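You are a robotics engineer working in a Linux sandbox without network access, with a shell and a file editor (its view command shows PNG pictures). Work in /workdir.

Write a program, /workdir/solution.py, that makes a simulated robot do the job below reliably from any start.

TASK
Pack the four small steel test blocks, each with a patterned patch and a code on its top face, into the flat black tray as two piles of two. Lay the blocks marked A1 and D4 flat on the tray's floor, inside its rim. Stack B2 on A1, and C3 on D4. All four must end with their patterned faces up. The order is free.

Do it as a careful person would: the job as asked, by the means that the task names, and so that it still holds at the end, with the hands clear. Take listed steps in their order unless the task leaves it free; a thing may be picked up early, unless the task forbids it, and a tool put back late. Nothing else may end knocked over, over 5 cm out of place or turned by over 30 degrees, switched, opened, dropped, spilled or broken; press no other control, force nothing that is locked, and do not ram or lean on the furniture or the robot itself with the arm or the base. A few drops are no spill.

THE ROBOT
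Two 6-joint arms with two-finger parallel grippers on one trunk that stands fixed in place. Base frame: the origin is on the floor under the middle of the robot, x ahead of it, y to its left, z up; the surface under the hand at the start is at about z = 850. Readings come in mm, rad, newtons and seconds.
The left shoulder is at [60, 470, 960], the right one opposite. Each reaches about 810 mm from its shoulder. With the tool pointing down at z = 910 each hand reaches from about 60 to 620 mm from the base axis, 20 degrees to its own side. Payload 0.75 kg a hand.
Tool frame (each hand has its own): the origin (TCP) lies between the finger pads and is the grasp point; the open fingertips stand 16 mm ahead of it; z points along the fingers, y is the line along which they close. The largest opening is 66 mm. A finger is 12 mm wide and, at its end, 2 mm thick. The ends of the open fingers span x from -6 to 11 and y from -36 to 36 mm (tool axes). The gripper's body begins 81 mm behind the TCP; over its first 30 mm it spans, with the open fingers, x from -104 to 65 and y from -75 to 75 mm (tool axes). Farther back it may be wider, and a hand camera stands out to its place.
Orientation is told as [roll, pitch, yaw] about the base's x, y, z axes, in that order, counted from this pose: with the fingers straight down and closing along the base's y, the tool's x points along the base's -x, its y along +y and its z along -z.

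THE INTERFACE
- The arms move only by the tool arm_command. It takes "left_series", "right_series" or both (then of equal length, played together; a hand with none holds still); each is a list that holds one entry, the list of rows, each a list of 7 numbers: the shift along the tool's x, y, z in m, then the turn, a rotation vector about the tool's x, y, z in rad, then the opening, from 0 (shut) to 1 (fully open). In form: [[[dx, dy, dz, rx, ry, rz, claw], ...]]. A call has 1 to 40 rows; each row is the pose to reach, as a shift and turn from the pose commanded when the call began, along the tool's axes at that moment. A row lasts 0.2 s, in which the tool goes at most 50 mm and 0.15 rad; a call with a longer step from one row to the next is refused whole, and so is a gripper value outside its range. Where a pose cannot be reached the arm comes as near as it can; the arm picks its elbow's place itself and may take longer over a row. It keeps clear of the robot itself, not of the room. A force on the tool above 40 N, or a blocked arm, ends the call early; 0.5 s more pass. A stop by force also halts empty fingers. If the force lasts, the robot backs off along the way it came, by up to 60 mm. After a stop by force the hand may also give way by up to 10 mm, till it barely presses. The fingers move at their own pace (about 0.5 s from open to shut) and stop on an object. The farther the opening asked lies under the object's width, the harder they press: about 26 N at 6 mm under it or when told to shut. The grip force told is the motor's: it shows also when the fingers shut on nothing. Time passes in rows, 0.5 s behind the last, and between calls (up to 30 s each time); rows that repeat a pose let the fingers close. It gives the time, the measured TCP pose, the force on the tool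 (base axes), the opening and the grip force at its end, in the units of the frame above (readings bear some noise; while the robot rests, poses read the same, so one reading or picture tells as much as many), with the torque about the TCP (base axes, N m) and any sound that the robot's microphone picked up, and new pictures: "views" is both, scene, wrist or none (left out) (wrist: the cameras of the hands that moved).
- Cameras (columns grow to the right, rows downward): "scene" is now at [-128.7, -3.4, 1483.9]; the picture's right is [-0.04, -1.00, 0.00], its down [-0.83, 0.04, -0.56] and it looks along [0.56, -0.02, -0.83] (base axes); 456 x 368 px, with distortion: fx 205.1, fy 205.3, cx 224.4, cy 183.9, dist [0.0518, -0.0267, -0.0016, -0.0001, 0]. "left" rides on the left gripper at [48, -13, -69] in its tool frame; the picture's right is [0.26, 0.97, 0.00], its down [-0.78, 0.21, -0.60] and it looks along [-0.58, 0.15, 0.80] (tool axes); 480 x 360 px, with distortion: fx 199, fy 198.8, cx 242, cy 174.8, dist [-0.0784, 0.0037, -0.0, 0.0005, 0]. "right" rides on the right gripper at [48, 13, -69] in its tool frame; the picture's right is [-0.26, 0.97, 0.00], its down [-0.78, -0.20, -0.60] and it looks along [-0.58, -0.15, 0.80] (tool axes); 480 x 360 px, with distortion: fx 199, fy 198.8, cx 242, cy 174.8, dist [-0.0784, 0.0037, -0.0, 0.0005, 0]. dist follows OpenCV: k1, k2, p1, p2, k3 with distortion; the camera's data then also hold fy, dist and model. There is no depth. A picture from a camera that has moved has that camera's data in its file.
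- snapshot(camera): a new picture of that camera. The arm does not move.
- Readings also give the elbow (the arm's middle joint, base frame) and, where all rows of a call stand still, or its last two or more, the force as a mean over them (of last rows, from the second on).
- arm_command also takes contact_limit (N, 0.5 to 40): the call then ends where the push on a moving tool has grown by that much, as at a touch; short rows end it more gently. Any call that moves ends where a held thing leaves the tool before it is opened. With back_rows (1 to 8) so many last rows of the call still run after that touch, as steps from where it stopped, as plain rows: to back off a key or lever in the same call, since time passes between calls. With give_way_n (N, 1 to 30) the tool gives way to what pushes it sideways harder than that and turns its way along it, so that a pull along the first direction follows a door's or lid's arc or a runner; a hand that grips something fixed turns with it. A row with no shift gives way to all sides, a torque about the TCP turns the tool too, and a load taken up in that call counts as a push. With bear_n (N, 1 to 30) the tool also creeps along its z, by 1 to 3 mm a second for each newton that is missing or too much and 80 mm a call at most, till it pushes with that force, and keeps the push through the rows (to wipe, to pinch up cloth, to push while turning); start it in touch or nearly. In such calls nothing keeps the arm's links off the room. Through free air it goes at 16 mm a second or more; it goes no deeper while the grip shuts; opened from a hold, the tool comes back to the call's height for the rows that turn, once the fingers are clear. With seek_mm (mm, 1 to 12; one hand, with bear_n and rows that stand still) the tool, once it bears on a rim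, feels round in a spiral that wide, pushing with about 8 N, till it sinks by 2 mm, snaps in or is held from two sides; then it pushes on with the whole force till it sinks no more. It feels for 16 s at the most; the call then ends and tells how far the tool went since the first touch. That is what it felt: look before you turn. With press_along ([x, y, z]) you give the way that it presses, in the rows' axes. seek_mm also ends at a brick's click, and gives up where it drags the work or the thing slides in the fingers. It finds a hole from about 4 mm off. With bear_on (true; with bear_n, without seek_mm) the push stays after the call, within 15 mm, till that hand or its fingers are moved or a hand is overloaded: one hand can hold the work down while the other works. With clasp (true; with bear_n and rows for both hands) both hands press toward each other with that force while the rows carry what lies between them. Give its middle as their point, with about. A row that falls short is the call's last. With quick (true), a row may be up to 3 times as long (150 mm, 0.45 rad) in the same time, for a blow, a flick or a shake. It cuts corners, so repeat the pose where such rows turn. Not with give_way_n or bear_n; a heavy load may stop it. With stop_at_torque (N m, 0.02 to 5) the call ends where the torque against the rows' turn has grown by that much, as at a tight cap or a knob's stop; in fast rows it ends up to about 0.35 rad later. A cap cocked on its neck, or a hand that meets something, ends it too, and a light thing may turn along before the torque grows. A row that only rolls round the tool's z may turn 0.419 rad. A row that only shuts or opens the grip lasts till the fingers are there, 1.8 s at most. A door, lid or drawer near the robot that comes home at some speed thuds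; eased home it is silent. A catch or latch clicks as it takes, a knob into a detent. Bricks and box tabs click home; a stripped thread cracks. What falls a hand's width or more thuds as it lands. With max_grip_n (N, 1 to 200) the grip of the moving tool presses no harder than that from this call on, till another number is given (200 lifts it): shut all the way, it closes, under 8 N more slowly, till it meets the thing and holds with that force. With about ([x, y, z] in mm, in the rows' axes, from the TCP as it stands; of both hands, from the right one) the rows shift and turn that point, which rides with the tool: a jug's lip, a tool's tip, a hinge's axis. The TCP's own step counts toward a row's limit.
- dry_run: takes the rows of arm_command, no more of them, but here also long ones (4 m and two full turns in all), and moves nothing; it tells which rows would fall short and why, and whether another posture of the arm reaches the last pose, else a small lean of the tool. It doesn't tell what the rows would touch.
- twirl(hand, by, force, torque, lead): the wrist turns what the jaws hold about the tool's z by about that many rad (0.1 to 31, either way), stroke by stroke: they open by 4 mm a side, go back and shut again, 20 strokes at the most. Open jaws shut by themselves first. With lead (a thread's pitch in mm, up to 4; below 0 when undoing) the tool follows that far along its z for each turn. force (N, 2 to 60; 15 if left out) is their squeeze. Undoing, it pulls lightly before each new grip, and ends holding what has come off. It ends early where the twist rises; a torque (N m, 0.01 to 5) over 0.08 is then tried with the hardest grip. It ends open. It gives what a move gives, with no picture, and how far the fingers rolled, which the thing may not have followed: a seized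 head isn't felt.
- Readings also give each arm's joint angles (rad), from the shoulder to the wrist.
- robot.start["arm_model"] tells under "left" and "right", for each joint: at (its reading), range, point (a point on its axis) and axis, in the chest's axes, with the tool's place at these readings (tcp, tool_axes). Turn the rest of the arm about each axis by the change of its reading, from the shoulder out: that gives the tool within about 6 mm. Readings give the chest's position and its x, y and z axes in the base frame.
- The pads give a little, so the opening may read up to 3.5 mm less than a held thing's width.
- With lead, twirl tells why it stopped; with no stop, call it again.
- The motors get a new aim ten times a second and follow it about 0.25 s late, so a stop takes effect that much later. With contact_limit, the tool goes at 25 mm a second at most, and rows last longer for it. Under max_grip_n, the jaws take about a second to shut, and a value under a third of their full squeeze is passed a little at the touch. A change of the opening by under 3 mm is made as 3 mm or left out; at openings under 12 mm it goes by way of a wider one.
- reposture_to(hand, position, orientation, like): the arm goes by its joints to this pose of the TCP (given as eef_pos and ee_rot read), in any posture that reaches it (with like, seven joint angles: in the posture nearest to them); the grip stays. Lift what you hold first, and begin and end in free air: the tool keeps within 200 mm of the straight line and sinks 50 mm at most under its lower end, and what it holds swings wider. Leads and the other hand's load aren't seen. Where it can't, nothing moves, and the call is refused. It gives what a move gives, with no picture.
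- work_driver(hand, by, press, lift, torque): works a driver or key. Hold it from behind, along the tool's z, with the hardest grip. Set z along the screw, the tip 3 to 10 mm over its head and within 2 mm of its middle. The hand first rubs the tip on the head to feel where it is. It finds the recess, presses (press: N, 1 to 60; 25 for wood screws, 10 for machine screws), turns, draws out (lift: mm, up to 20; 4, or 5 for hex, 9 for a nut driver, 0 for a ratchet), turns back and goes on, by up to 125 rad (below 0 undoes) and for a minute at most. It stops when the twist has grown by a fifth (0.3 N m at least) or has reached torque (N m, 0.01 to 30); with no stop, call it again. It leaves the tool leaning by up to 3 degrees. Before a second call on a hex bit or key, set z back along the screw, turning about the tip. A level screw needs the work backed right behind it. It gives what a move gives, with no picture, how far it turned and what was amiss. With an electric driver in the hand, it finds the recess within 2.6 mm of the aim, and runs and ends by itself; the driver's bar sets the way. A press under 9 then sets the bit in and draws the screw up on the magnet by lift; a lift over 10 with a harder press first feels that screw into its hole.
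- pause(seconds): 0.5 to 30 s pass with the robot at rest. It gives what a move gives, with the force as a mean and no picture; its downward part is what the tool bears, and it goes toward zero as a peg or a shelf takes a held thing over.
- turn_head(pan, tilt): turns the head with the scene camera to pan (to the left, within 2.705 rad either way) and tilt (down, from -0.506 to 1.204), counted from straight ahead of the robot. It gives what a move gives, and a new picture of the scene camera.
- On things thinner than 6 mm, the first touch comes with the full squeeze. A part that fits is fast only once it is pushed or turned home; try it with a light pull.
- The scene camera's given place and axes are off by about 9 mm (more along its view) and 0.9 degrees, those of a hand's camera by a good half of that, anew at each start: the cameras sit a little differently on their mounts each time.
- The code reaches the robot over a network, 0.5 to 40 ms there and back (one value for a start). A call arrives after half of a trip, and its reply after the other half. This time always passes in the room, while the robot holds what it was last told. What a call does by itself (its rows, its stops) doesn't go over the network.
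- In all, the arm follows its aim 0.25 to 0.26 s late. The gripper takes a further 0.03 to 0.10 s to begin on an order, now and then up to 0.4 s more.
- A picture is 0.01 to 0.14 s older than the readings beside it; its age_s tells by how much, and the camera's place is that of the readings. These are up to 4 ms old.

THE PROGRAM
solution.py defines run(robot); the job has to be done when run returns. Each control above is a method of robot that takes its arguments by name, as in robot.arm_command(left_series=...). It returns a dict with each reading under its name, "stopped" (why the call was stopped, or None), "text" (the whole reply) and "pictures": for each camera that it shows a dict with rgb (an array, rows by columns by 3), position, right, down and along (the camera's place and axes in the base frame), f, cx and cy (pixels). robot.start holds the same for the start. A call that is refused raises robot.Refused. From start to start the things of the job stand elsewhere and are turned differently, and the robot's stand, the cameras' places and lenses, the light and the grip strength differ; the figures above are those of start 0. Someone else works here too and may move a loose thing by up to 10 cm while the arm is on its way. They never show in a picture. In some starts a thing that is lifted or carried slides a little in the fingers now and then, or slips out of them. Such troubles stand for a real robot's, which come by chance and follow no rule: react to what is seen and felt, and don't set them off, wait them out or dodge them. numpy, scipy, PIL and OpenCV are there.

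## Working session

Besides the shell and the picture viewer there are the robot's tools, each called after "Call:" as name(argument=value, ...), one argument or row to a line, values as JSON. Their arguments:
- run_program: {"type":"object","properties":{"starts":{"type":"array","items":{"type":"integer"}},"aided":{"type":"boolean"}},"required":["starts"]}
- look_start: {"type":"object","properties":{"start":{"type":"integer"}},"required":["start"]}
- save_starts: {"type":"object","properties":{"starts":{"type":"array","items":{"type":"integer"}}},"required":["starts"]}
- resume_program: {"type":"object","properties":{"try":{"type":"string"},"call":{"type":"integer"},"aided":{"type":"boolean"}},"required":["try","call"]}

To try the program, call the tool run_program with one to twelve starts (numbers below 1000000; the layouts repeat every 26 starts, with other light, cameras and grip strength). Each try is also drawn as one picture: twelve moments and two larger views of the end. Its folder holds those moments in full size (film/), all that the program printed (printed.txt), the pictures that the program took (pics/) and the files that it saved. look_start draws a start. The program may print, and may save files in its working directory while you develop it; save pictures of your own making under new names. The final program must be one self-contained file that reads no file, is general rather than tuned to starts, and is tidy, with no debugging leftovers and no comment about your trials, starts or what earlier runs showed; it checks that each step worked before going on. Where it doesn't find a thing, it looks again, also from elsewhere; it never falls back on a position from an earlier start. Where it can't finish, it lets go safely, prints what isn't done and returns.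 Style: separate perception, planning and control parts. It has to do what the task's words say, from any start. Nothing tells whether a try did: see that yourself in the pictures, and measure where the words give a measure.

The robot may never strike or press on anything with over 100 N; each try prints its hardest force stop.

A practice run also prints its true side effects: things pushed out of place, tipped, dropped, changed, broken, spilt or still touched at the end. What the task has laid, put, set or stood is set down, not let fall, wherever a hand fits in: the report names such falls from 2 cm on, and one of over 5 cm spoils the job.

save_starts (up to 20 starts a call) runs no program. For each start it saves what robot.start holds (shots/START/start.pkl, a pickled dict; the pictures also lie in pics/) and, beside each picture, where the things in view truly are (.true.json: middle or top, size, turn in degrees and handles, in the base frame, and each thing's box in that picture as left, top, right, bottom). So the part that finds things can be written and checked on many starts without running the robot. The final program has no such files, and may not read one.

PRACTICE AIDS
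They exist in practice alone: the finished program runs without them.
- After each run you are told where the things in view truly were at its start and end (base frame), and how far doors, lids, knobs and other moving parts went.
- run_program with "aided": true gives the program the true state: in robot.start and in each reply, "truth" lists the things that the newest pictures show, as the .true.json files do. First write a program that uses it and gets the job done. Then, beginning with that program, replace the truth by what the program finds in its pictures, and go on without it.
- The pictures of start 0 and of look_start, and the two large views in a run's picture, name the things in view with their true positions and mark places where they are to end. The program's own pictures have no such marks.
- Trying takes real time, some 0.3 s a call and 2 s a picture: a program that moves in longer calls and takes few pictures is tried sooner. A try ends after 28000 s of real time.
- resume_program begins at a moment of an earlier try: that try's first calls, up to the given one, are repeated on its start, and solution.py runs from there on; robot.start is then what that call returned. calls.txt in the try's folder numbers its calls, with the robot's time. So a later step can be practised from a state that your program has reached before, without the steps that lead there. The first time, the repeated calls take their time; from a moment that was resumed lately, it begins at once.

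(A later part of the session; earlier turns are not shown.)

```bash
cd /workdir && cat src/10_perception.py; cat dev/trace.py; cat tr.sh
```

```text
# -------------------------------------------------------------------------------- perception

class View:
    """A picture, the pose of its camera and the pixels that the hand leaves free."""

    def __init__(self, picture, pose):
        self.lens = picture
        self.gray = cv2.GaussianBlur(picture["rgb"].astype(np.float32).mean(axis=2), (0, 0), 0.7)
        self.pose = pose
        self.free = np.ones(self.gray.shape, np.uint8)

    def pixels(self, points):
        """Projects points; those that the lens cannot show come to lie far outside the picture."""
        local = (points - self.pose.p) @ self.pose.R
        depth = np.maximum(local[..., 2], 1e-3)
        x, y = np.clip(local[..., 0] / depth, -20, 20), np.clip(local[..., 1] / depth, -20, 20)
        k1, k2, p1, p2, k3 = self.lens.get("dist", np.zeros(5))
        r2 = np.minimum(x * x + y * y, 3.0)
        gain = 1 + r2 * (k1 + r2 * (k2 + r2 * k3))
        u = x * gain + 2 * p1 * x * y + p2 * (r2 + 2 * x * x)
        v = y * gain + 2 * p2 * x * y + p1 * (r2 + 2 * y * y)
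        focal = np.array([self.lens["f"], self.lens.get("fy", self.lens["f"])])
        return np.stack([u, v], -1) * focal + [self.lens["cx"], self.lens["cy"]]

    def sample(self, pixels):
        """The grey values at these pixels, and which of them are in free view."""
        grid = pixels.reshape(len(pixels), -1, 2).astype(np.float32)
        values = cv2.remap(self.gray, grid, None, cv2.INTER_LINEAR, borderMode=cv2.BORDER_REPLICATE)
        seen = cv2.remap(self.free, grid, None, cv2.INTER_NEAREST)
        return values.reshape(pixels.shape[:-1]), seen.reshape(pixels.shape[:-1]) > 0

    def plane(self, frame, xs, ys):
        """Samples the frame's x-y plane: rows follow ys, columns xs."""
        x, y = np.meshgrid(xs, ys)
        return self.sample(self.pixels(frame(np.stack([x, y, 0 * x], -1))))

    def cover(self, points, margin=2):
        """Marks the convex hull of these points as hidden."""
        hull = cv2.convexHull(np.round(self.pixels(points)).astype(np.int32))
        cv2.fillConvexPoly(self.free, hull, 0)
        cv2.polylines(self.free, [hull], True, 0, 2 * margin + 1)

    def cover_block(self, code, pose):
        self.cover(pose(block_corners(code)))

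    def cover_fingers(self, tool, opening):
        for side, part in product((1, -1), FINGER_PARTS):
            self.cover(tool((part + [0, opening / 2, 0]) * [1, side, 1]))


def camera_pose(picture):
    axes = np.array([picture["right"], picture["down"], picture["along"]], float).T
    return Pose(Rotation.from_matrix(axes).as_matrix(), np.array(picture["position"], float))


@dataclass
class Outline:
    """Short pieces of straight edges. `bright` points to the brighter side; `either` lets it be the darker."""
    middle: np.ndarray
    half: np.ndarray
    bright: np.ndarray
    edge: np.ndarray
    either: np.ndarray
    shown: np.ndarray

    @staticmethod
    def of(edges, piece):
        """From edges given as (start, end, direction to the brighter side)."""
        pieces = []
        for number, (start, end, bright) in enumerate(np.array(edges, float)):
            count = max(1, round(np.linalg.norm(end - start) / piece))
            step = (end - start) / count
            pieces += [(start + step * (k + 0.5), step / 2, bright, number, False, True) for k in range(count)]
        return Outline(*(np.array(column) for column in zip(*pieces)))

    def spots(self):
        return self.middle[:, None] + np.linspace(-0.8, 0.8, 5)[:, None] * self.half[:, None]

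    def eye_on_bright_side(self, view, pose):
        return ((pose.inv()(view.pose.p) - self.middle) * self.bright).sum(1) > 0


def rectangle(x0, x1, y0, y1, outward, gap):
    """A rectangle's edges, `gap` short of its corners; brighter outside if outward is 1, inside if -1."""
    ends = [((x, y0 + gap, 0), (x, y1 - gap, 0), (s * outward, 0, 0)) for x, s in ((x0, -1), (x1, 1))]
    return ends + [((x0 + gap, y, 0), (x1 - gap, y, 0), (0, s * outward, 0)) for y, s in ((y0, -1), (y1, 1))]


FACE_EDGES = rectangle(-35, 35, -20, 20, -1, 1.5) + rectangle(-26.3, 14.1, -15.3, 15.3, 1, 1.5)
FACE_OUTLINE = Outline.of(FACE_EDGES, 7)
ON_PATCH = FACE_OUTLINE.edge >= 4
TRAY_OUTLINE = Outline.of(rectangle(-90, 90, -50, 50, 1, 10), 10)
# Two convex parts of a finger as its camera sees them, with y counted outward from the pad.
FINGER_PARTS = (
    np.array([[TIP_X[1], 0, TIP_Z], [TIP_X[0], 0, TIP_Z], [-28, 6, -60], [19.5, 26.5, -40], [18, 3, -30]]),
    np.array([[-28, 6, -60], [15, 26, -22], [22, 12, -32], [24, 3, -45], [24, 40, -42], [0, 60, -60]], float),
)


def face_silhouette(view, pose):
    """The patch stands proud of the face; where a block's side is out of sight, anything may lie behind it."""
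    facing = FACE_OUTLINE.eye_on_bright_side(view, pose)
    rise = ON_PATCH * np.where(facing, 0.5, 1.3)
    return replace(FACE_OUTLINE, middle=FACE_OUTLINE.middle + rise[:, None] * UP, either=facing & ~ON_PATCH)


def block_silhouette(code):
    """Like face_silhouette, followed by the feet and the upright edges of those sides that the camera sees."""
    depth = face_height(code)
    feet = [(start - depth * UP, end - depth * UP, -np.array(bright)) for start, end, bright in FACE_EDGES[:4]]
    uprights = [((x, y, -1.5), (x, y, 1.5 - depth), (x / 70, y / 40, 0)) for x, y in product((-35, 35), (-20, 20))]
    whole, count = Outline.of(FACE_EDGES + feet + uprights, 7), len(ON_PATCH)

    def silhouette(view, pose):
        face, eye = face_silhouette(view, pose), pose.inv()(view.pose.p)
        seen_sides = ((eye - whole.middle) * np.sign(whole.bright) > 12).sum(1)
        return replace(whole, middle=np.r_[face.middle, whole.middle[count:]], shown=(whole.edge < 8) | (seen_sides == 1),
                       either=np.r_[face.either, whole.edge[count:] > 0])
    return silhouette


def tray_silhouette(view, pose):
    """The tray's outline is its foot where a wall faces the camera, else the top of its rim."""
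    rise = np.where(TRAY_OUTLINE.eye_on_bright_side(view, pose), 3.0, 13.3)
    return replace(TRAY_OUTLINE, middle=TRAY_OUTLINE.middle + rise[:, None] * UP)


def finger_outline(opening):
    edges = []
    for side in (1, -1):
        near, far, back, inner = (np.array([x, side * (opening / 2 + 0.3 + y), z]) for x, y, z in (
            (TIP_X[1], 0, TIP_Z), (TIP_X[0], 0, TIP_Z), (15.9, 17.6, -22), (-17.8, 4.2, -30)))
        for start, end, bright in ((near, back, (1, 0, 0.3)), (far, inner, (0, -side, 0))):
            edges.append((start + 0.06 * (end - start), end, bright))
        edges.append((0.8 * near + 0.2 * far, 0.2 * near + 0.8 * far, (0, -side, 0)))
    return Outline.of(edges, 4)


def edge_normals(view, outline, pose):
    """Where an outline's pieces lie in the picture, and their normals toward the brighter side."""
    middle, spots = view.pixels(pose(outline.middle)), view.pixels(pose(outline.spots()))
    tangent = unit(spots[:, -1] - spots[:, 0] + 1e-9)
    normal = np.stack([tangent[:, 1], -tangent[:, 0]], 1)
    normal *= np.sign(((view.pixels(pose(outline.middle + outline.bright)) - middle) * normal).sum(1))[:, None]
    return middle, spots, normal


def find_edges(view, outline, pose, reach):
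    """For each piece the best edge within `reach` pixels: its place, normal, contrast, and if it is in view."""
    middle, spots, normal = edge_normals(view, outline, pose)
    offsets = np.arange(-reach - 1.5, reach + 1.51, 0.5)
    values, seen = view.sample(spots[:, :, None] + offsets[:, None] * normal[:, None, None])
    profile, seen = values.mean(1), seen.all(1) & outline.shown[:, None]
    rise = np.where(seen[:, 4:] & seen[:, :-4], profile[:, 4:] - profile[:, :-4], np.nan)
    if reach <= 3:
        rise = np.where(outline.either[:, None] & (rise < 0), -0.4 * rise, rise)
    before, peak, after = rise[:, :-2], rise[:, 1:-1], rise[:, 2:]
    offsets = offsets[3:-3]
    merit = np.sqrt(np.where((peak >= before) & (peak > after) & (peak > 0), peak, 0))
    rows, best = np.arange(len(merit)), (merit * np.exp(-0.5 * (offsets / reach) ** 2)).argmax(1)
    found = merit[rows, best] > 0
    a, b, c = (np.where(found, part[rows, best], fill) for part, fill in ((before, 0), (peak, 1), (after, 0)))
    shift = offsets[best] + 0.25 * (a - c) / (a - 2 * b + c)
    in_view = np.isfinite(peak[:, len(offsets) // 2])
    return middle + shift[:, None] * normal, normal, np.where(found, b, 0), in_view


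@dataclass
class Fit:
    """A pose with, for each piece of its outline, whether it is in view and whether an edge lies there."""
    pose: Pose
    distance: float
    in_view: np.ndarray
    matched: np.ndarray
    code: str = None
    clarity: float = 0.0

    @property
    def agreement(self):
        return self.matched.sum() / max(1, self.in_view.sum())

    @property
    def merit(self):
        return self.matched.sum() - 0.5 * (self.in_view & ~self.matched).sum()


def fit_outline(view, outline_at, pose, prior, reaches, least_contrast=3.0):
    """Moves a pose till its outline lies on the picture's edges; prior(pose) gives further residuals."""
    probes = np.diag([0.05] * 3 + [0.001] * 3)
    for reach in reaches:
        outline = outline_at(view, pose)
        target, normal, contrast, in_view = find_edges(view, outline, pose, reach)
        trust = contrast ** 2 / (contrast ** 2 + (2 * least_contrast) ** 2)
        noise = max(0.4, reach / 4)

        def residuals(at):
            return np.r_[((view.pixels(at(outline.middle)) - target) * normal).sum(1) / noise, prior(at)]

        r = residuals(pose)
        slope = np.array([(residuals(pose.nudged(probe)) - r) / probe.max() for probe in probes]).T
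        for _ in range(5):
            weight = np.ones(len(r))
            weight[:len(trust)] = trust / (1 + (r[:len(trust)] / 1.5) ** 2)
            stiffness = slope.T @ (slope * weight[:, None]) + np.diag([1e-3] * 3 + [1.0] * 3)
            pose = pose.nudged(-np.linalg.solve(stiffness, slope.T @ (weight * r)))
            r = residuals(pose)
    matched = in_view & (contrast > least_contrast) & (np.abs(r[:len(trust)]) * noise < 0.8)
    return Fit(pose, np.linalg.norm(pose.p - view.pose.p), in_view, matched)


def scan_outline(view, outline, guess, shifts, turns, count, width=2.0, contrast=0.1):
    """Tries these shifts and turns of a guess; gives the poses that meet most edges of about this width and contrast."""
    normal = width * edge_normals(view, outline, guess)[2][:, None]
    spots, scores = outline.spots()[:, ::2] @ guess.R.T, []
    for vector in turns:
        pixels = view.pixels(guess.p + shifts[:, None, None] + spots @ turn(vector).T)
        (bright, seen), (dark, also_seen) = view.sample(pixels + normal), view.sample(pixels - normal)
        step = np.log((bright.mean(2) + 15) / (dark.mean(2) + 15))
        evidence = step / (np.abs(step) + contrast)
        evidence = np.where(outline.either, np.abs(evidence) - 0.25, evidence)
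        scores.append((evidence * ((seen & also_seen).all(2) & outline.shown)).sum(1))
    scores, poses = np.array(scores), []
    for _ in range(count):
        row, column = np.unravel_index(scores.argmax(), scores.shape)
        poses.append(guess.nudged(np.r_[shifts[column], turns[row]]))
        scores[:, np.linalg.norm(shifts - shifts[column], axis=1) < 3.5] = -np.inf
    return poses


def grid(*steps):
    """All sums of multiples of some vectors, each given with how many times it is taken either way."""
    return np.array([sum(parts) for parts in product(*([vector * k for k in range(-n, n + 1)] for vector, n in steps))])


def resting_prior(view, guess, tilt_doubt, height_doubt):
    """Holds a thing near the tilt and the height of a guess, as far as the camera's pose can be trusted."""
    def drop(pose):
        return pose.R[:, 2] @ (view.pose.p - pose.p)

    def prior(pose):
        return np.r_[pose.R[:, 2] @ guess.R[:, :2] / tilt_doubt, (drop(pose) - drop(guess)) / height_doubt]
    return prior


def match_outline(view, outline, height, centre, span, cell, period, count):
    """Searches a square of a level plane for an outline; gives the best poses, each at another place."""
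    xs, ys = (np.arange(c - span, c + span, cell) for c in centre[:2])
    image, seen = view.plane(Pose.flat(z=height), xs, ys)
    image = np.log(cv2.GaussianBlur(image, (0, 0), 0.7) + 15)
    slope = cv2.Sobel(image, cv2.CV_32F, 1, 0, scale=1 / 8) + 1j * cv2.Sobel(image, cv2.CV_32F, 0, 1, scale=1 / 8)
    slope *= cv2.erode(seen.astype(np.uint8), np.ones((3, 3), np.uint8)) / (np.abs(slope) + 0.025)
    spots = (outline.spots()[..., :2] @ [1, 1j]).ravel() / cell
    bright = np.repeat(outline.bright[:, :2] @ [1, 1j], 5) / len(spots)
    radius = int(np.abs(spots).max() * 1.15) + 2
    size = fft.next_fast_len(len(xs) + radius)
    spectrum = fft.fft2(slope.astype(np.complex64), (size, size))
    trials = list(product((0.9, 1.0, 1.1), np.arange(0, period - 0.01, np.radians(7.5))))
    best, choice = np.full(image.shape, -1.0, np.float32), np.zeros(image.shape, int)
    for number, (scale, yaw) in enumerate(trials):
        placed = np.round(spots * scale * np.exp(1j * yaw))
        kernel = np.zeros((size, size), np.complex64)
        np.add.at(kernel, (placed.imag.astype(int), placed.real.astype(int)), bright * np.exp(1j * yaw))
        score = fft.ifft2(spectrum * fft.fft2(kernel).conj()).real[:len(ys), :len(xs)]
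        choice[score > best] = number
        best = np.maximum(best, score)
    poses = []
    while len(poses) < count and best.max() > 0.18:
        row, column = np.unravel_index(best.argmax(), best.shape)
        scale, yaw = trials[choice[row, column]]
        place = view.pose.p + (np.array([xs[column], ys[row], height]) - view.pose.p) / scale
        poses.append(Pose.flat(*place, yaw))
        cv2.circle(best, (int(column), int(row)), radius // 2, -1.0, -1)
    return poses


def calibrate_mount(picture, mount, opening):
    """Finds the camera's true pose in the tool frame from the outline of the open fingers, or None."""
    view, outline, tool = View(picture, mount), finger_outline(opening), Pose.flat()
    shifts = np.array(list(product(np.arange(-18.0, 18.1, 2.0), repeat=3)))
    normal = edge_normals(view, outline, tool)[2]
    pixels = view.pixels(outline.middle + shifts[:, None])
    outside, inside = (np.log(view.sample(pixels + way * normal)[0] + 8) for way in (4, -4))
    shift = shifts[np.clip(outside - inside, -1, 1).mean(1).argmax()]

    def prior(pose):
        moved = mount.step_to(pose.inv() @ mount)
        return np.r_[moved[:3] / 6, moved[3:] / 0.006]

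    fit = fit_outline(view, lambda *_: outline, tool.shifted(shift), prior, (6, 4, 3, 2, 2), 8.0)
    return fit.pose.inv() @ mount if fit.agreement > 0.75 else None


# The strokes of the codes, in mm from the middle of the lettering.
STROKES = {
    "A1": [[(-6.4, -3.5), (-3.6, 3.5), (-0.8, -3.5)], [(-5.5, -1.5), (-1.7, -1.5)],
           [(2.2, 2.1), (4.2, 3.5), (4.2, -3.5)], [(2.2, -3.5), (6.0, -3.5)]],
    "B2": [[(-6.0, 0.1), (-2.6, 0.1), (-1.2, -0.9), (-1.2, -2.5), (-2.6, -3.5), (-6.0, -3.5), (-6.0, 3.5),
            (-2.9, 3.5), (-1.6, 2.6), (-1.6, 1.2), (-2.6, 0.1)],
           [(1.9, 2.3), (2.9, 3.5), (4.8, 3.5), (5.7, 2.3), (5.3, 0.8), (1.9, -2.7), (1.9, -3.5), (6.0, -3.5)]],
    "C3": [[(-0.9, 2.2), (-2.2, 3.5), (-4.5, 3.5), (-6.1, 1.6), (-6.1, -1.6), (-4.5, -3.5), (-2.2, -3.5), (-0.8, -2.1)],
           [(2.2, 2.4), (3.2, 3.5), (5.0, 3.5), (5.9, 2.0), (4.9, 0.2), (3.8, 0.1), (4.9, 0.0), (6.1, -1.7),
            (5.2, -3.5), (3.0, -3.5), (2.0, -2.3)]],
    "D4": [[(-6.1, -3.5), (-6.1, 3.5), (-3.0, 3.5), (-1.1, 1.6), (-1.1, -1.6), (-3.0, -3.5), (-6.1, -3.5)],
           [(5.0, -3.7), (5.0, 3.5), (4.6, 3.5), (1.4, -1.8), (6.2, -1.8)]],
}
LETTERING = Pose.flat(x=25.3, yaw=-np.pi / 2)
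CODE_CELL = 0.25
CODE_XS, CODE_YS = np.arange(-10, 10.1, CODE_CELL), np.arange(-6.5, 6.6, CODE_CELL)


def draw_code(strokes):
    image = np.full((len(CODE_YS), len(CODE_XS)), 255, np.uint8)
    lines = [np.round((np.array(s) - [CODE_XS[0], CODE_YS[0]]) / CODE_CELL * 16).astype(np.int32) for s in strokes]
    cv2.polylines(image, lines, False, 0, 5, cv2.LINE_AA, 4)
    return image.astype(np.float32)


CODE_IMAGES = {code: draw_code(strokes) for code, strokes in STROKES.items()}


def read_code(view, pose):
    """The code on a block (None where it is not clearly legible) and how well its lettering matches."""
    frame = pose @ LETTERING
    image, seen = view.plane(frame, CODE_XS, CODE_YS)
    if not seen.all():
        return None, 0.0
    origin, right, up = view.pixels(frame([[0, 0, 0], [1, 0, 0], [0, 1, 0]]))
    cells_per_pixel = np.linalg.norm(np.linalg.pinv(np.stack([right - origin, up - origin], 1)), axis=1) / CODE_CELL
    if cells_per_pixel.max() * CODE_CELL > 3.0:
        return None, 0.0

    def detail(picture):
        return picture - cv2.GaussianBlur(picture, (0, 0), 12)

    image, scores = detail(image), {}
    for (code, drawn), blur in product(CODE_IMAGES.items(), (0.9, 1.3, 1.9)):
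        wide, high = blur * cells_per_pixel
        pattern = detail(cv2.GaussianBlur(drawn, (0, 0), wide, sigmaY=high))[3:-3, 3:-3]
        scores[code] = max(scores.get(code, -1), cv2.matchTemplate(image, pattern, cv2.TM_CCOEFF_NORMED).max())
    second, best = sorted(scores, key=scores.get)[-2:]
    clear = scores[best] > 0.75 and 1 - scores[second] > 1.6 * (1 - scores[best]) + 0.04
    return (best if clear else None), float(scores[best])


def as_block(view, fit, least_share):
    """The fit with its code read, or None unless enough of a block's face shows and matches."""
    face = replace(fit, in_view=fit.in_view[:len(ON_PATCH)], matched=fit.matched[:len(ON_PATCH)])
    patch_found = face.matched[ON_PATCH].sum() >= 0.5 * face.in_view[ON_PATCH].sum() > 3
    if face.in_view.mean() < least_share or not patch_found or face.agreement < 0.55:
        return None
    face.code, face.clarity = read_code(view, fit.pose)
    return face if face.code or max(face.agreement, fit.agreement) >= 0.75 else None


def best_fit(fits):
    return max(filter(None, fits), key=lambda fit: fit.merit + 20 * fit.clarity, default=None)


def distinct(fits):
    """The best fit at each place."""
    found = []
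    while best := best_fit(fits):
        found.append(best)
        fits = [fit for fit in fits if fit and apart(fit.pose.p, best.pose.p) > 36]
    return found


def find_blocks(view, centre, tilted=False):
    """Fits of the blocks that show round a spot of the table, lying level or, if asked for, also leaning."""
    height = TABLE_Z + face_height(None) + 4
    span = float(np.clip(1.2 * (view.pose.p[2] - TABLE_Z), 130, 280))
    cell = float(np.clip((view.pose.p[2] - height) / 80, 2.0, 3.0))
    leans = [(0, 0)] + ([(0.28, 0), (-0.28, 0), (0, 0.22), (0, -0.22)] if tilted else [])
    ways = [Pose.flat(), Pose.flat(yaw=np.pi), Pose.flat(x=2 * PATCH_MIDDLE, yaw=np.pi)]
    fits = []
    for pose, way, lean in product(match_outline(view, FACE_OUTLINE, height, centre, span, cell, 2 * np.pi, 8), ways, leans):
        guess = pose @ way @ Pose(turn([*lean, 0]), np.zeros(3))
        prior = resting_prior(view, guess, 0.15 if tilted else 0.06, 15.0)
        fits.append(as_block(view, fit_outline(view, face_silhouette, guess, prior, (5, 3, 2, 2)), 0.55))
    return fits


def refit_block(view, code, known):
    """Fits a block that lies within about 15 mm of a known pose and may be half hidden."""
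    silhouette, sight = block_silhouette(code), unit(known.p - view.pose.p)
    shifts = grid((1.5 * known.R[:, 0], 10), (1.5 * known.R[:, 1], 10), (4 * sight / sight[2], 1))
    guesses = scan_outline(view, silhouette(view, known), known, shifts, grid((0.045 * UP, 2)), 4)
    fits = (fit_outline(view, silhouette, guess, resting_prior(view, guess, 0.04, 6.0), (5, 3, 2, 2)) for guess in guesses)
    return best_fit(fit for fit in (as_block(view, fit, 0.4) for fit in fits) if fit and fit.code in (code, None))


def fit_held_block(view, code, tool, held):
    """The pose in the tool frame of the block between the fingers, which may have slid or swung; or None."""
    expected, (forward, across, down) = tool @ held, tool.R.T
    corners = expected(block_corners(code))

    def silhouette(view, pose):
        outline = block_silhouette(code)(view, pose)
        return replace(outline, either=np.ones_like(outline.either))

    def attempt(guess):
        def prior(pose):
            local, step = tool.inv() @ pose, guess.step_to(pose)
            return np.r_[local.p[1] / 1.0, local.R[1, 0] / 0.02, local.R[1, 2] / 0.05, step[:3] / 2.0, step[3:] / 0.04]
        return fit_outline(view, silhouette, guess, prior, (3, 3, 2, 2))

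    guesses = scan_outline(view, silhouette(view, expected), expected.shifted(4 * down),
                           grid((1.2 * forward, 10), (1.2 * down, 10)), grid((0.04 * across, 7)), 4)
    fit = max(map(attempt, [expected] + guesses),
              key=lambda fit: fit.merit - 0.7 * np.linalg.norm(fit.pose(block_corners(code)) - corners, axis=1).max())
    return tool.inv() @ fit.pose if fit.agreement > 0.6 else None


def fit_tray(view, guess, prior, reaches):
    """Fits the tray near a guess; None unless enough of its outline shows, with a dark floor within.

    Its glossy rim has edges of its own: a fit is the clearer, the brighter the table lies right beside it.
    """
    fit = fit_outline(view, tray_silhouette, guess, prior, reaches, 6.0)
    per_edge = np.bincount(TRAY_OUTLINE.edge[fit.matched], minlength=4)
    if fit.agreement < 0.7 or per_edge[:2].max() < 3 or per_edge[2:].max() < 4:
        return None
    outline = tray_silhouette(view, fit.pose)
    inside, beside, outside = (
        view.sample(view.pixels(fit.pose(outline.middle + way * outline.bright))[fit.matched, None])[0] + 1 for way in (-4, 2, 8))
    fit.clarity = np.mean(np.minimum(1, beside / np.percentile(outside, 75)) ** 3)
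    return fit if np.median(inside / outside) < 0.7 else None


def refit_tray(view, known):
    """Fits the tray within about 20 mm of a known pose."""
    shifts = grid((2 * known.R[:, 0], 10), (2 * known.R[:, 1], 10), (6 * UP, 1))
    width = np.clip(2.2 * view.lens["f"] / np.linalg.norm(known.p - view.pose.p), 1.8, 4.0)
    guesses = scan_outline(view, tray_silhouette(view, known), known, shifts, grid((0.03 * UP, 3)), 3, width, 0.6)
    prior = resting_prior(view, known, 0.03, 5.0)
    fits = (fit_tray(view, guess, prior, (8, 5, 3, 2, 2)) for guess in [known] + guesses)
    return best_fit(fit for fit in fits if fit and apart(fit.pose.p, known.p) < 30)


def has_dark_floor(view, fit, share):
    """Whether at least this share of the tray's floor, as far as it shows, is darker than the table round it."""
    floor, seen = view.plane(fit.pose @ Pose.flat(z=TRAY_FLOOR), np.linspace(-75, 75, 16), np.linspace(-35, 35, 8))
    table = view.sample(view.pixels(fit.pose(TRAY_OUTLINE.middle + 12 * TRAY_OUTLINE.bright))[fit.matched, None])[0]
    return (floor[seen] < 0.8 * np.median(table)).sum() > share * seen.sum()


def find_tray(view, centre, span):
    guesses = map(laid_flat, match_outline(view, TRAY_OUTLINE, TABLE_Z + 10, centre, span, 4.0, np.pi, 4))
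    fits = (fit_tray(view, guess, resting_prior(view, guess, 0.05, 10.0), (12, 8, 5, 3, 2, 2)) for guess in guesses)
    fit = best_fit(fit for fit in fits if fit and fit.in_view.mean() > 0.4
                   and has_dark_floor(view, fit, 0.3 if fit.agreement > 0.8 else 0.9))
    return fit and best_fit([fit, refit_tray(view, fit.pose)])


def shows_whole_tray(view, fit):
    sides = np.bincount(TRAY_OUTLINE.edge[fit.matched], minlength=4)
    return (sides.min() >= 3 and fit.in_view.mean() > 0.65 and fit.distance < 340
            and (fit.agreement > 0.9 or has_dark_floor(view, fit, 0.9)))


def brought_to(height, pose, eye):
    """A thing's pose laid level, and moved along the line of sight to the height at which it must lie."""
    return Pose.flat(*(eye + (pose.p - eye) * (eye[2] - height) / (eye[2] - pose.p[2])), pose.yaw)


# ---- development tracing (not part of the final program)
import pickle, time, traceback, functools
np.set_printoptions(precision=1, suppress=True, linewidth=200)
_T = dict(lines=[], moves=[], looks=[], last=None, truth={}, pic=0)
def _log(*a):
    _T['lines'].append(f"{_T['last']['time_s'] if _T['last'] else 0:6.1f} " + ' '.join(str(x) for x in a))
_print = print
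def print(*a):
    _log('PRINT', *a); _print(f"{_T['last']['time_s']:.0f}s", *a)
def _truth(r):
    t = r.get('truth') or []
    if isinstance(t, dict): t = t['things']
    for x in t:
        if 'centre' in x and x['name'].startswith('clad'): _T['truth'][{14:'A1',15:'C3',16:'B2',17:'D4'}[int(x['size'][2])]] = x
        elif 'centre' in x and 'tray' in x['name']: _T['truth']['tray'] = x
def _tr(k):
    x = _T['truth'].get(k); return x and (x['centre'], x['yaw'], x['tilt'])
def _ps(p): return None if p is None else f"{p.p} y{np.degrees(p.yaw):.1f} t{np.degrees(p.tilt):.1f}"
_read = Hand.read
def _r(self, reply):
    _T['last'] = reply; _truth(reply); _read(self, reply)
Hand.read = _r
_move = Hand.move
def _m(self, *tools, step=30.0, onward=False):
    before = self.reading; trim = self.trim.copy(); tool = tools[-1]
    try: _move(self, *tools, step=step, onward=onward)
    finally:
        e = tool.step_to(self.pose); F = np.array(_T['last'][self.side + '_force'])
        _T['moves'].append((self.side, self.loaded, onward, trim, *[(x.R, x.p) for x in (before, self.as_read(tool), self.aim, self.reading)]))
        _log('   move', self.side[0], 'L' * self.loaded + 'o' * onward, tool.p, 'err', e[:3], np.degrees(e[3:]), f'span {self.span(self.reading):.0f} F {np.linalg.norm(F):.0f} Fz {F[2]:.0f}')
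Hand.move = _m
_send = Hand.send
def _s(self, aims, **k):
    b = self.reading; r = _send(self, aims, **k)
    if k and np.linalg.norm(b.p - self.reading.p) > 2: _log('      crept', self.reading.p - b.p)
    return r
Hand.send = _s
_view = Hand.view
def _v(self, picture):
    v = _view(self, picture); _T['pic'] += 1
    _T['looks'].append(dict(n=_T['pic'], side=self.side, picture=picture, reading=(self.reading.R, self.reading.p), pose=(self.pose.R, self.pose.p), mount=(self.mount.R, self.mount.p), width=self.width, truth=dict(_T['truth']), t=_T['last']['time_s']))
    _log('  look', _T['pic'], self.side[0], self.pose.p, '' if self.calibrated else 'UNCALIBRATED')
    return v
Hand.view = _v
_lev = Hand.level_on
def _l(self, seen, height):
    h = self.height_error; f = _lev(self, seen, height)
    _log('    level by', np.degrees(turn_vector(f.R))[:2], f'{self.height_error - h:.1f}', 'now', np.degrees(turn_vector(self.tilt_error)), f'{self.height_error:.1f}')
    _T['looks'][-1]['level'] = (self.tilt_error.copy(), self.height_error, height)
    return f
Hand.level_on = _l
def _wrap(owner, name, before=None, after=None):
    g = globals(); f = g[name] if owner is None else getattr(owner, name)
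    def w(*a, **k):
        if before: before(*a, **k)
        r = f(*a, **k)
        if after: after(r, *a, **k)
        return r
    g.__setitem__(name, w) if owner is None else setattr(owner, name, w)
def _fs(f): return f and f"{f.code} {_ps(f.pose)} view {f.in_view.mean():.2f} agr {f.agreement:.2f}"
def _keep(key, p): _T['looks'][-1][key] = (p.R, p.p)
_wrap(Job, 'sight_blocks', before=lambda s, v, spot, t: _T['looks'][-1].update(spot=spot, tilted=t, known={k: (p.R, p.p) for k, p in s.scene.blocks.items()}), after=lambda r, *a: [_log('    block', _fs(f), 'r' * (f.clarity > .75), _tr(f.code) or '') for f in r])
_wrap(None, 'refit_block', before=lambda v, c, k: 'held' in _T['looks'][-1] and _keep('base', k), after=lambda r, v, c, k: (not r or 'held' in _T['looks'][-1]) and _log('    refit', c, _fs(r), _tr(c)))
_wrap(None, 'fit_held_block', before=lambda v, c, t, h: _keep('held', h), after=lambda r, v, c, t, h: _log('    held', *((h.step_to(r)[:3], np.degrees(h.step_to(r)[3:])) if r else [None])))
_wrap(Job, 'sight_tray', before=lambda s, *a: s.scene.tray and _keep('tray', s.scene.tray), after=lambda r, *a: r and _log('    tray', _fs(r), _tr('tray') or ''))
_wrap(Job, 'take', before=lambda s, c, g: _log('TAKE', c, g.arm.side, f'lean {np.degrees(g.held.tilt):.0f}', _ps(s.scene.blocks[c])), after=lambda r, s, c, g: _log('  taken', g.arm.pose.p, g.arm.width, _T['last'][g.arm.side + '_grasp_force'], _tr(c)))
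_wrap(Job, 'line_up', before=lambda s, c, g, p: _log('LINEUP', c, _ps(p)))
_wrap(Job, 'set_down', before=lambda s, c, g, p, d: _log('SET', c, 'final' if d < 10 else 'relay', _ps(p), 'tool', g.tool(p).p))
_wrap(Hand, 'let_go', before=lambda h, o: _log('  letgo at', h.pose.p))
_wrap(Job, 'hook', before=lambda s, p: _log('SLIDE', p.code, p.arm.side, 'hook', f'lean {np.degrees(p.tool(s.scene.blocks[p.code], 0).tilt):.0f}', -p.length * p.ahead, _ps(s.scene.blocks[p.code])))
_wrap(Job, 'drag', before=lambda s, m, o: _log('DRAG', m.code, 'skew', round(np.degrees(wrap(m.grip.tool(o).yaw - o.yaw, np.pi))), _ps(o), 'to', _ps(m.place)))
def _placed(r, s, hand, c):
    sc = s.scene; p = sc.blocks.get(c); ref = sc.blocks.get(STACKED_ON.get(c)) or sc.tray
    g = p and min((x for x, _ in sc.goals(c)), key=lambda g: np.linalg.norm(g.step_to(p) * [1, 1, 1, 200, 200, 200]), default=None)
    _log('PLACED', c, c in sc.packed, 'off', g and _ps(g.inv() @ p), _tr(c))
_wrap(Job, 'check_place', after=_placed)
_run = run
def run(robot):
    t0 = time.process_time()
    try: _run(robot)
    except Exception: _log(traceback.format_exc()); _print(traceback.format_exc()[-600:])
    _log('END cpu', round(time.process_time() - t0), 'looks', _T['pic'])
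    open('trace.txt', 'w').write('\n'.join(_T['lines']) + '\n')
    pickle.dump({k: _T[k] for k in ('moves', 'looks')}, open('trace.pkl', 'wb'))
#!/bin/bash
# tr.sh run t0 t1 [grep -v pattern]
awk -v a=$2 -v b=$3 '$1>=a && $1<=b' /workdir/runs/$1/trace.txt | grep -vE "${4:-^$}" | sed -E 's/ +/ /g; s/\[ /[/g; s/ \]/]/g; s/\. / /g; s/None //' | cut -c1-130
```

```bash
cd /workdir && ./tr.sh 018_start48 0 130 "level|crept" | head -150
```

```text
 0.0 look 1 l [351 46.9 1016.4] 
 0.0 block A1 [455.6 46.3 858.6] y119.4 t1.5 view 1.00 agr 1.00 r ([451.0, 37.0, 857.0], -61.0, 0)
 0.0 look 2 r [291.5 -201.5 1103.] 
 0.0 block D4 [467.5 -302.3 873.] y101.7 t2.1 view 1.00 agr 0.88 r ([456.0, -294.0, 858.0], -81.0, 0)
 0.0 block [640.5 -295.5 871.8] y109.6 t4.5 view 1.00 agr 0.75 
 0.0 block [677.4 -90.6 855.8] y-24.1 t2.7 view 0.92 agr 0.77 
 6.6 move l [300 470 1060.] err [0.6 0.5 -1.3] [-0.5 0.1 -0.4] span 384 F 15 Fz 5
 8.9 move r [334.5 -114.9 1050.] err [-1.2 0.7 1.2] [0.2 -0 0.1] span 534 F 18 Fz -6
 9.7 look 3 r [333.8 -113.2 1050.8] 
 9.7 block D4 [471.5 -300.5 874.2] y101.3 t2.7 view 1.00 agr 0.94 r ([456.0, -294.0, 858.0], -81.0, 0)
 9.7 tray [370.9 -133.8 849.7] y172.5 t3.6 view 1.00 agr 1.00 ([362.0, -124.0, 857.0], 171.0, 0)
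 14.5 move r [628.6 -304.8 951.] err [-0.2 0.2 -2.7] [-0.1 0.3 0.1] span 576 F 29 Fz -5
 15.2 look 4 r [628.8 -304.7 948.5] 
 15.2 block C3 [628 -288.6 862.3] y112.6 t0.5 view 1.00 agr 1.00 r ([627.0, -290.0, 857.0], -69.0, 0)
 18.1 move r [623.1 -119.9 938.3] err [0.4 0 -1.6] [-0.2 0.2 0.] span 575 F 26 Fz -1
 18.8 look 5 r [623.8 -119.1 937.] 
 18.8 block B2 [657.4 -85.3 865.4] y-24.7 t1.0 view 1.00 agr 0.96 r ([658.0, -91.0, 858.0], 153.0, 0)
 18.8 block [721.9 2.6 881.4] y5.5 t3.6 view 0.56 agr 0.85 
 18.8 SLIDE C3 right hook lean 24 [-85.7 -27.5 -0.] [628.3 -287.9 863.5] y112.6 t0.0
 34.1 move r [608.2 -294.3 958.6] err [-0.5 -0.2 -6.2] [0.1 0.7 0.3] span 556 F 26 Fz 0
 34.8 look 6 r [607.2 -295 952.3] 
 34.8 block C3 [627.9 -287.9 863.1] y112.6 t0.4 view 1.00 agr 1.00 r ([627.0, -290.0, 857.0], -69.0, 0)
 37.7 move r [624.1 -288.8 901.] err [0.5 0.5 1.1] [0.4 0.4 -0.2] span 559 F 22 Fz -0
 38.5 look 7 r [625 -288.1 902.] 
 38.5 block C3 [628.1 -287.8 864.4] y112.9 t0.2 view 0.98 agr 1.00 r ([627.0, -290.0, 857.0], -69.0, 0)
 42.0 move r [658.2 -278.3 895.5] err [-0.1 2.2 2.] [0.1 -0.1 0.2] span 565 F 24 Fz 0
 43.0 move r [658.2 -278.3 882.5] err [1.5 0.1 1.3] [0.3 -0.4 0.1] span 562 F 7 Fz 6
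 46.1 move r o [576.5 -304.5 871.6] err [2.3 1.6 -1.8] [0.6 -0.4 -0.3] span 523 F 27 Fz -3
 47.3 move r o [582.3 -302.6 898.6] err [-2.1 0.1 -2.4] [0.1 0.7 0.1] span 534 F 9 Fz -9
 48.6 move r [574.8 -304.4 930.8] err [-1.2 0.5 -0.7] [0.4 0.4 0.4] span 538 F 9 Fz -8
 49.8 move r [572.9 -304.2 935.] err [0.3 -0.3 0.1] [-0 0.1 0.3] span 540 F 8 Fz -8
 51.2 move r [542.4 -315.4 1013.5] err [0.1 0.3 -0.9] [0.1 -0.1 -0.4] span 568 F 27 Fz -8
 51.9 look 8 r [541.7 -315.2 1013.] 
 51.9 block C3 [548.2 -310.3 862.4] y106.0 t0.6 view 1.00 agr 1.00 r ([547.0, -311.0, 857.0], -76.0, 0)
 51.9 SLIDE B2 right hook lean 55 [-151.4 -97.4 -0.] [656.6 -86.3 864.5] y-24.7 t0.0
 60.3 move r [595.5 -125.6 966.5] err [-0.4 1.1 0.3] [0 -0 0.1] span 514 F 7 Fz 6
 61.0 look 9 r [595.4 -124 966.5] 
 61.0 refit B2 ([676.0, -39.0, 858.0], 131.0, 0)
 61.0 PRINT B2 is not where it was seen
 64.3 move r [592.8 -127.3 993.9] err [-2.4 1.4 1.5] [0.1 0.2 0.5] span 575 F 28 Fz -7
 65.1 look 10 r [590.5 -126 995.6] 
 65.1 block [676.7 -32.4 865.4] y-46.9 t2.1 view 1.00 agr 0.92 r 
 65.1 block [766.9 27.1 866.] y19.6 t19.8 view 1.00 agr 0.77 
 65.1 block [717.9 23.1 871.5] y175.4 t5.8 view 0.69 agr 0.76 
 70.0 move r [627.6 -67.2 929.2] err [0.8 -1.4 -0.9] [0.1 -0 -0.2] span 574 F 27 Fz -1
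 70.7 look 11 r [629.2 -67.7 928.1] 
 70.7 block [674.3 -32.2 865.9] y-47.4 t1.9 view 1.00 agr 0.75 r 
 77.3 move r [300 -470 1060.] err [-1.5 1.3 -0.1] [0.2 0 0.2] span 384 F 13 Fz 4
 82.9 move l [703.2 67 915.3] err [-5.4 -2.1 -3.3] [0.4 1.1 -0.2] span 594 F 35 Fz 1
 83.6 look 12 l [698 64.6 912.2] 
 87.1 move l [673.6 80.1 931.9] err [19.5 -13.1 -16.4] [-0.1 0.4 0.] span 590 F 37 Fz -1
 87.1 PRINT stopped in row 3 (left hand): the force on the tool passed its limit at 40 N (the readings are from after the stop); t
 88.2 move l [668.8 82.5 935.4] err [20 -12.4 -14.] [-0.1 -0.2 -0.] span 585 F 36 Fz -1
 88.2 PRINT stopped in row 3 (left hand): the force on the tool passed its limit at 40 N (the readings are from after the stop); t
 89.5 move l [664.4 85.6 941.2] err [1.1 -0.9 -2.3] [-0.1 -0.1 -0.1] span 560 F 34 Fz -2
 90.3 move l [665.5 84.7 938.9] err [-0.5 0.3 -0.1] [0.1 0.1 -0.] span 559 F 33 Fz -2
 91.2 move l [668 70.6 919.2] err [2.6 -2.3 1.2] [0 -0.6 0.] span 578 F 33 Fz -1
 92.0 look 13 l [670.8 68 920.4] 
 95.8 move l [647.5 83.2 941.7] err [0.5 -0.7 -0.9] [-0.1 -0.1 -0.] span 555 F 32 Fz -1
 96.5 move l [648 82.5 940.8] err [-0.4 0.5 -0.7] [0.1 0.1 0.] span 554 F 31 Fz -2
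 100.1 move l [300 470 1060.] err [-2.1 -3 -2.5] [-0.8 -0.9 -0.4] span 379 F 14 Fz 6
 104.1 move r [592.8 -127.3 993.9] err [-1.3 -1.8 -8.] [-0.5 1.2 0.1] span 575 F 26 Fz -5
 104.8 look 14 r [592.2 -128.5 985.8] 
 104.8 block [676.5 -32 865.2] y-47.2 t2.5 view 0.96 agr 0.93 r 
 104.8 block [696.9 -0.7 892.1] y9.9 t14.8 view 0.62 agr 0.77 
 110.0 move r [627.1 -67 929.2] err [-0.1 2.1 -4.9] [0.2 0.5 -0.1] span 575 F 22 Fz -0
 110.7 look 15 r [627.8 -63.9 924.9] 
 110.7 block [674.6 -31.9 865.7] y-47.5 t2.2 view 1.00 agr 0.77 r 
 115.5 move r [608.3 -78 950.3] err [1.2 0.7 -12.1] [-0.6 0.7 0.1] span 559 F 31 Fz -1
 116.2 move r [609.5 -77.3 938.2] err [-1.2 -0.9 0.] [0 -0 -0.] span 557 F 32 Fz -1
 117.2 move r [639.3 -43.2 946.6] err [1.7 -1.4 -0.5] [-0.1 -0.1 -0.] span 575 F 26 Fz 0
 118.0 look 16 r [641.7 -43.8 946.8] 
 118.0 block B2 [675 -30.9 864.8] y-47.4 t1.2 view 1.00 agr 0.83 r ([676.0, -39.0, 858.0], 131.0, 0)
 118.0 block [789.3 49.8 844.6] y-157.3 t21.3 view 1.00 agr 0.77 
 118.0 TAKE D4 right lean 0 [464 -288.8 865.5] y101.3 t0.0
```

```bash
cd /workdir && ./tr.sh 018_start24 0 100 "level|crept" | head -90; ls runs/018_start24
```

```text
 0.0 look 1 l [287.1 43.3 1077.1] 
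 0.0 block A1 [294.9 55.6 858.] y59.7 t2.0 view 1.00 agr 1.00 r ([306.0, 57.0, 857.0], -119.0, 0)
 0.0 look 2 r [371.6 -333.9 1123.] 
 0.0 block D4 [401.4 -338.1 859.7] y38.8 t1.0 view 1.00 agr 1.00 r ([402.0, -332.0, 858.0], -145.0, 0)
 7.2 move l [300 470 1060.] err [-1.3 0.6 -1.2] [-1 -0.1 -0.1] span 382 F 15 Fz 7
 9.3 move r [370.6 -127.3 1050.] err [0.3 0.5 -0.7] [-0.2 0.1 -0.1] span 547 F 20 Fz -8
 10.1 look 3 r [371.3 -126 1049.5] 
 10.1 block C3 [549.5 -235.5 863.4] y-163.6 t1.4 view 0.92 agr 0.93 r ([538.0, -239.0, 857.0], 13.0, 0)
 10.1 tray [416 -120.5 847.] y79.1 t1.7 view 1.00 agr 0.98 ([414.0, -116.0, 857.0], -105.0, 0)
 12.9 move r [465.3 -141.9 1039.1] err [-0.8 -1.6 -0.9] [-0.6 0.2 -0.1] span 575 F 25 Fz -8
 13.7 look 4 r [464.8 -143.6 1038.3] 
 13.7 block C3 [546.9 -237.1 861.3] y-164.0 t0.4 view 1.00 agr 1.00 r ([538.0, -239.0, 857.0], 13.0, 0)
 13.7 block [661.9 -83.3 863.3] y-159.8 t0.4 view 1.00 agr 1.00 r 
 13.7 tray [413.5 -121.4 851.5] y79.2 t0.7 view 0.58 agr 0.93 ([414.0, -116.0, 857.0], -105.0, 0)
 17.3 move r [621.6 -110.8 937.8] err [-0.5 -0.8 -0.2] [-0.1 0.3 -0.1] span 574 F 23 Fz -2
 18.0 look 5 r [622.1 -111.1 937.2] 
 18.0 block [727.8 -38.2 862.9] y-159.1 t1.3 view 1.00 agr 0.90 r 
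 20.4 move r [546.4 -163.8 1029.1] err [1 -0.8 -1.1] [-0 -0.1 0.5] span 574 F 8 Fz -8
 21.1 look 6 r [546.8 -165.3 1028.3] 
 21.1 block [727.2 -33.8 862.7] y-159.3 t2.3 view 1.00 agr 1.00 r 
 24.6 move r [666.3 -73.6 919.2] err [-1.3 -1 -0.6] [0.1 0.2 -0.1] span 575 F 24 Fz 1
 25.3 look 7 r [666 -73.7 918.4] 
 25.3 block [729 -40.4 863.3] y-160.3 t3.0 view 1.00 agr 0.85 r 
 27.1 move r [642.8 -88.8 939.8] err [-0.5 -1.1 -6.] [-0.4 0.5 -0.1] span 551 F 27 Fz -2
 27.9 move r [641.1 -90.7 935.] err [-0.6 0.1 -1.3] [-0.1 0.1 0.] span 549 F 27 Fz -2
 30.4 move r [350 -130 1040.] err [1.9 0.5 6.2] [0.5 -0.9 -0.4] span 532 F 8 Fz -8
 31.2 look 8 r [351.3 -129.9 1046.9] 
 31.2 block C3 [549.6 -228.9 863.7] y-163.7 t1.1 view 0.71 agr 1.00 r ([538.0, -239.0, 857.0], 13.0, 0)
 31.2 block D4 [418.4 -329.7 865.1] y38.6 t1.3 view 0.85 agr 0.78 r ([402.0, -332.0, 858.0], -145.0, 0)
 31.2 tray [416.8 -113.5 849.7] y79.1 t0.3 view 1.00 agr 0.98 ([414.0, -116.0, 857.0], -105.0, 0)
 35.1 move r [613.7 -175.8 1013.] err [1.3 -0.3 -3.2] [-0.2 -0 -0.1] span 573 F 24 Fz -4
 35.8 look 9 r [615.7 -175.9 1009.7] 
 35.8 block [725.9 -39.1 859.4] y-159.0 t1.4 view 0.77 agr 1.00 r 
 38.0 move r [663.7 -80.3 922.] err [-1.2 1 -1.8] [-0.5 0.2 0.1] span 576 F 25 Fz 0
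 38.7 look 10 r [663.2 -78.9 920.5] 
 38.7 block [728.9 -40.5 863.1] y-159.9 t2.5 view 1.00 agr 0.88 r 
 40.9 move r [640.8 -93.3 943.2] err [0.8 -0.3 -2.8] [-0.3 -0 -0.1] span 555 F 27 Fz -1
 41.6 move r [641.6 -93.6 940.4] err [-0.8 -0.2 -0.6] [-0.1 0.1 0.] span 554 F 28 Fz -2
 44.2 move r [480 -360 1040.] err [-1.5 3 4.9] [0.6 -0.8 0.2] span 518 F 7 Fz -6
 44.9 look 11 r [477 -358.6 1046.2] 
 47.4 move r [575.9 -364.9 1038.4] err [-0.4 -1.7 1.5] [-0.2 0.3 -0.2] span 576 F 24 Fz -9
 48.2 look 12 r [575.9 -366.9 1040.2] 
 51.2 move r [350 -360 1040.] err [0.8 -2.4 0.7] [0.3 -0.2 -0.] span 419 F 13 Fz 2
 51.9 look 13 r [349.4 -362.5 1040.1] 
 51.9 block D4 [403.4 -330.7 863.5] y38.9 t1.1 view 1.00 agr 1.00 r ([402.0, -332.0, 858.0], -145.0, 0)
 56.4 move r [634 -371.3 1027.8] err [-2.7 -1.4 -0.2] [0.1 0.3 -0.6] span 573 F 25 Fz -8
 57.1 look 14 r [631.6 -372.7 1027.7] 
 61.0 move r [300 -470 1060.] err [0 -1.2 1.] [0.3 -0.1 0.2] span 385 F 11 Fz 3
 64.4 move l [460.1 117.5 1038.1] err [-5.4 -3.9 0.4] [-0.3 0.5 -0.4] span 575 F 31 Fz -11
 65.1 look 15 l [454.9 112.5 1038.7] 
 67.3 move l [543.3 138.8 1027.1] err [-1.9 -1.1 -2.1] [0.4 0.7 -0.1] span 574 F 9 Fz 1
 68.1 look 16 l [541.9 137.9 1024.2] 
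 70.6 move l [350 100 1040.] err [1.4 0.7 -3.] [0.5 0.2 0.] span 547 F 25 Fz 6
 71.3 look 17 l [350.7 101.2 1036.8] 
 71.3 block A1 [294.7 53.9 863.7] y60.2 t4.4 view 1.00 agr 1.00 r ([306.0, 57.0, 857.0], -119.0, 0)
 75.0 move l [612.6 150.5 1011.] err [0.9 -1.9 2.2] [-0.7 -0.1 -0.1] span 577 F 20 Fz -4
 75.8 look 18 l [615.6 148.1 1014.6] 
 75.8 block [721.6 -44.1 868.6] y-163.7 t3.6 view 1.00 agr 0.79 r 
 80.5 move l [300 470 1060.] err [0.1 -1.7 -3.] [-0.6 0.2 -0.3] span 382 F 14 Fz 5
 84.7 move r [668 -87.1 921.3] err [-2.5 1.3 -3.5] [-0.3 0.7 0.1] span 574 F 27 Fz 0
 85.4 look 19 r [665.7 -85.5 918.1] 
 85.4 block [728.6 -40.1 862.7] y-159.7 t2.4 view 1.00 agr 0.92 r 
 87.2 move r [643.2 -99.9 940.7] err [-1.7 1 -7.] [-0.5 0.6 -0.1] span 552 F 28 Fz -2
 87.9 move r [640.3 -99.7 935.] err [0 -0.1 0.5] [-0 -0 -0.] span 551 F 27 Fz -2
 91.0 move r [300 -470 1060.] err [-0.7 2.1 -1.] [0.6 -0.6 0.4] span 382 F 11 Fz 4
 93.2 move l [480 300 1040.] err [-1.4 0.7 -1.1] [0.1 0.2 0.4] span 531 F 23 Fz -10
 93.9 look 20 l [479 300.4 1039.1] 
 96.4 move l [571.1 309.1 1037.6] err [2.6 -2.8 0.9] [-0.5 -0.9 -0.4] span 574 F 29 Fz -11
 97.2 look 21 l [574.9 306.4 1038.7] 
 100.0 move l [350 300 1040.] err [-0.4 1.8 1.7] [0.2 0.1 0.5] span 438 F 16 Fz 4
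calls.txt
film
film.png
pics
printed.txt
solution.py
trace.pkl
trace.txt
```

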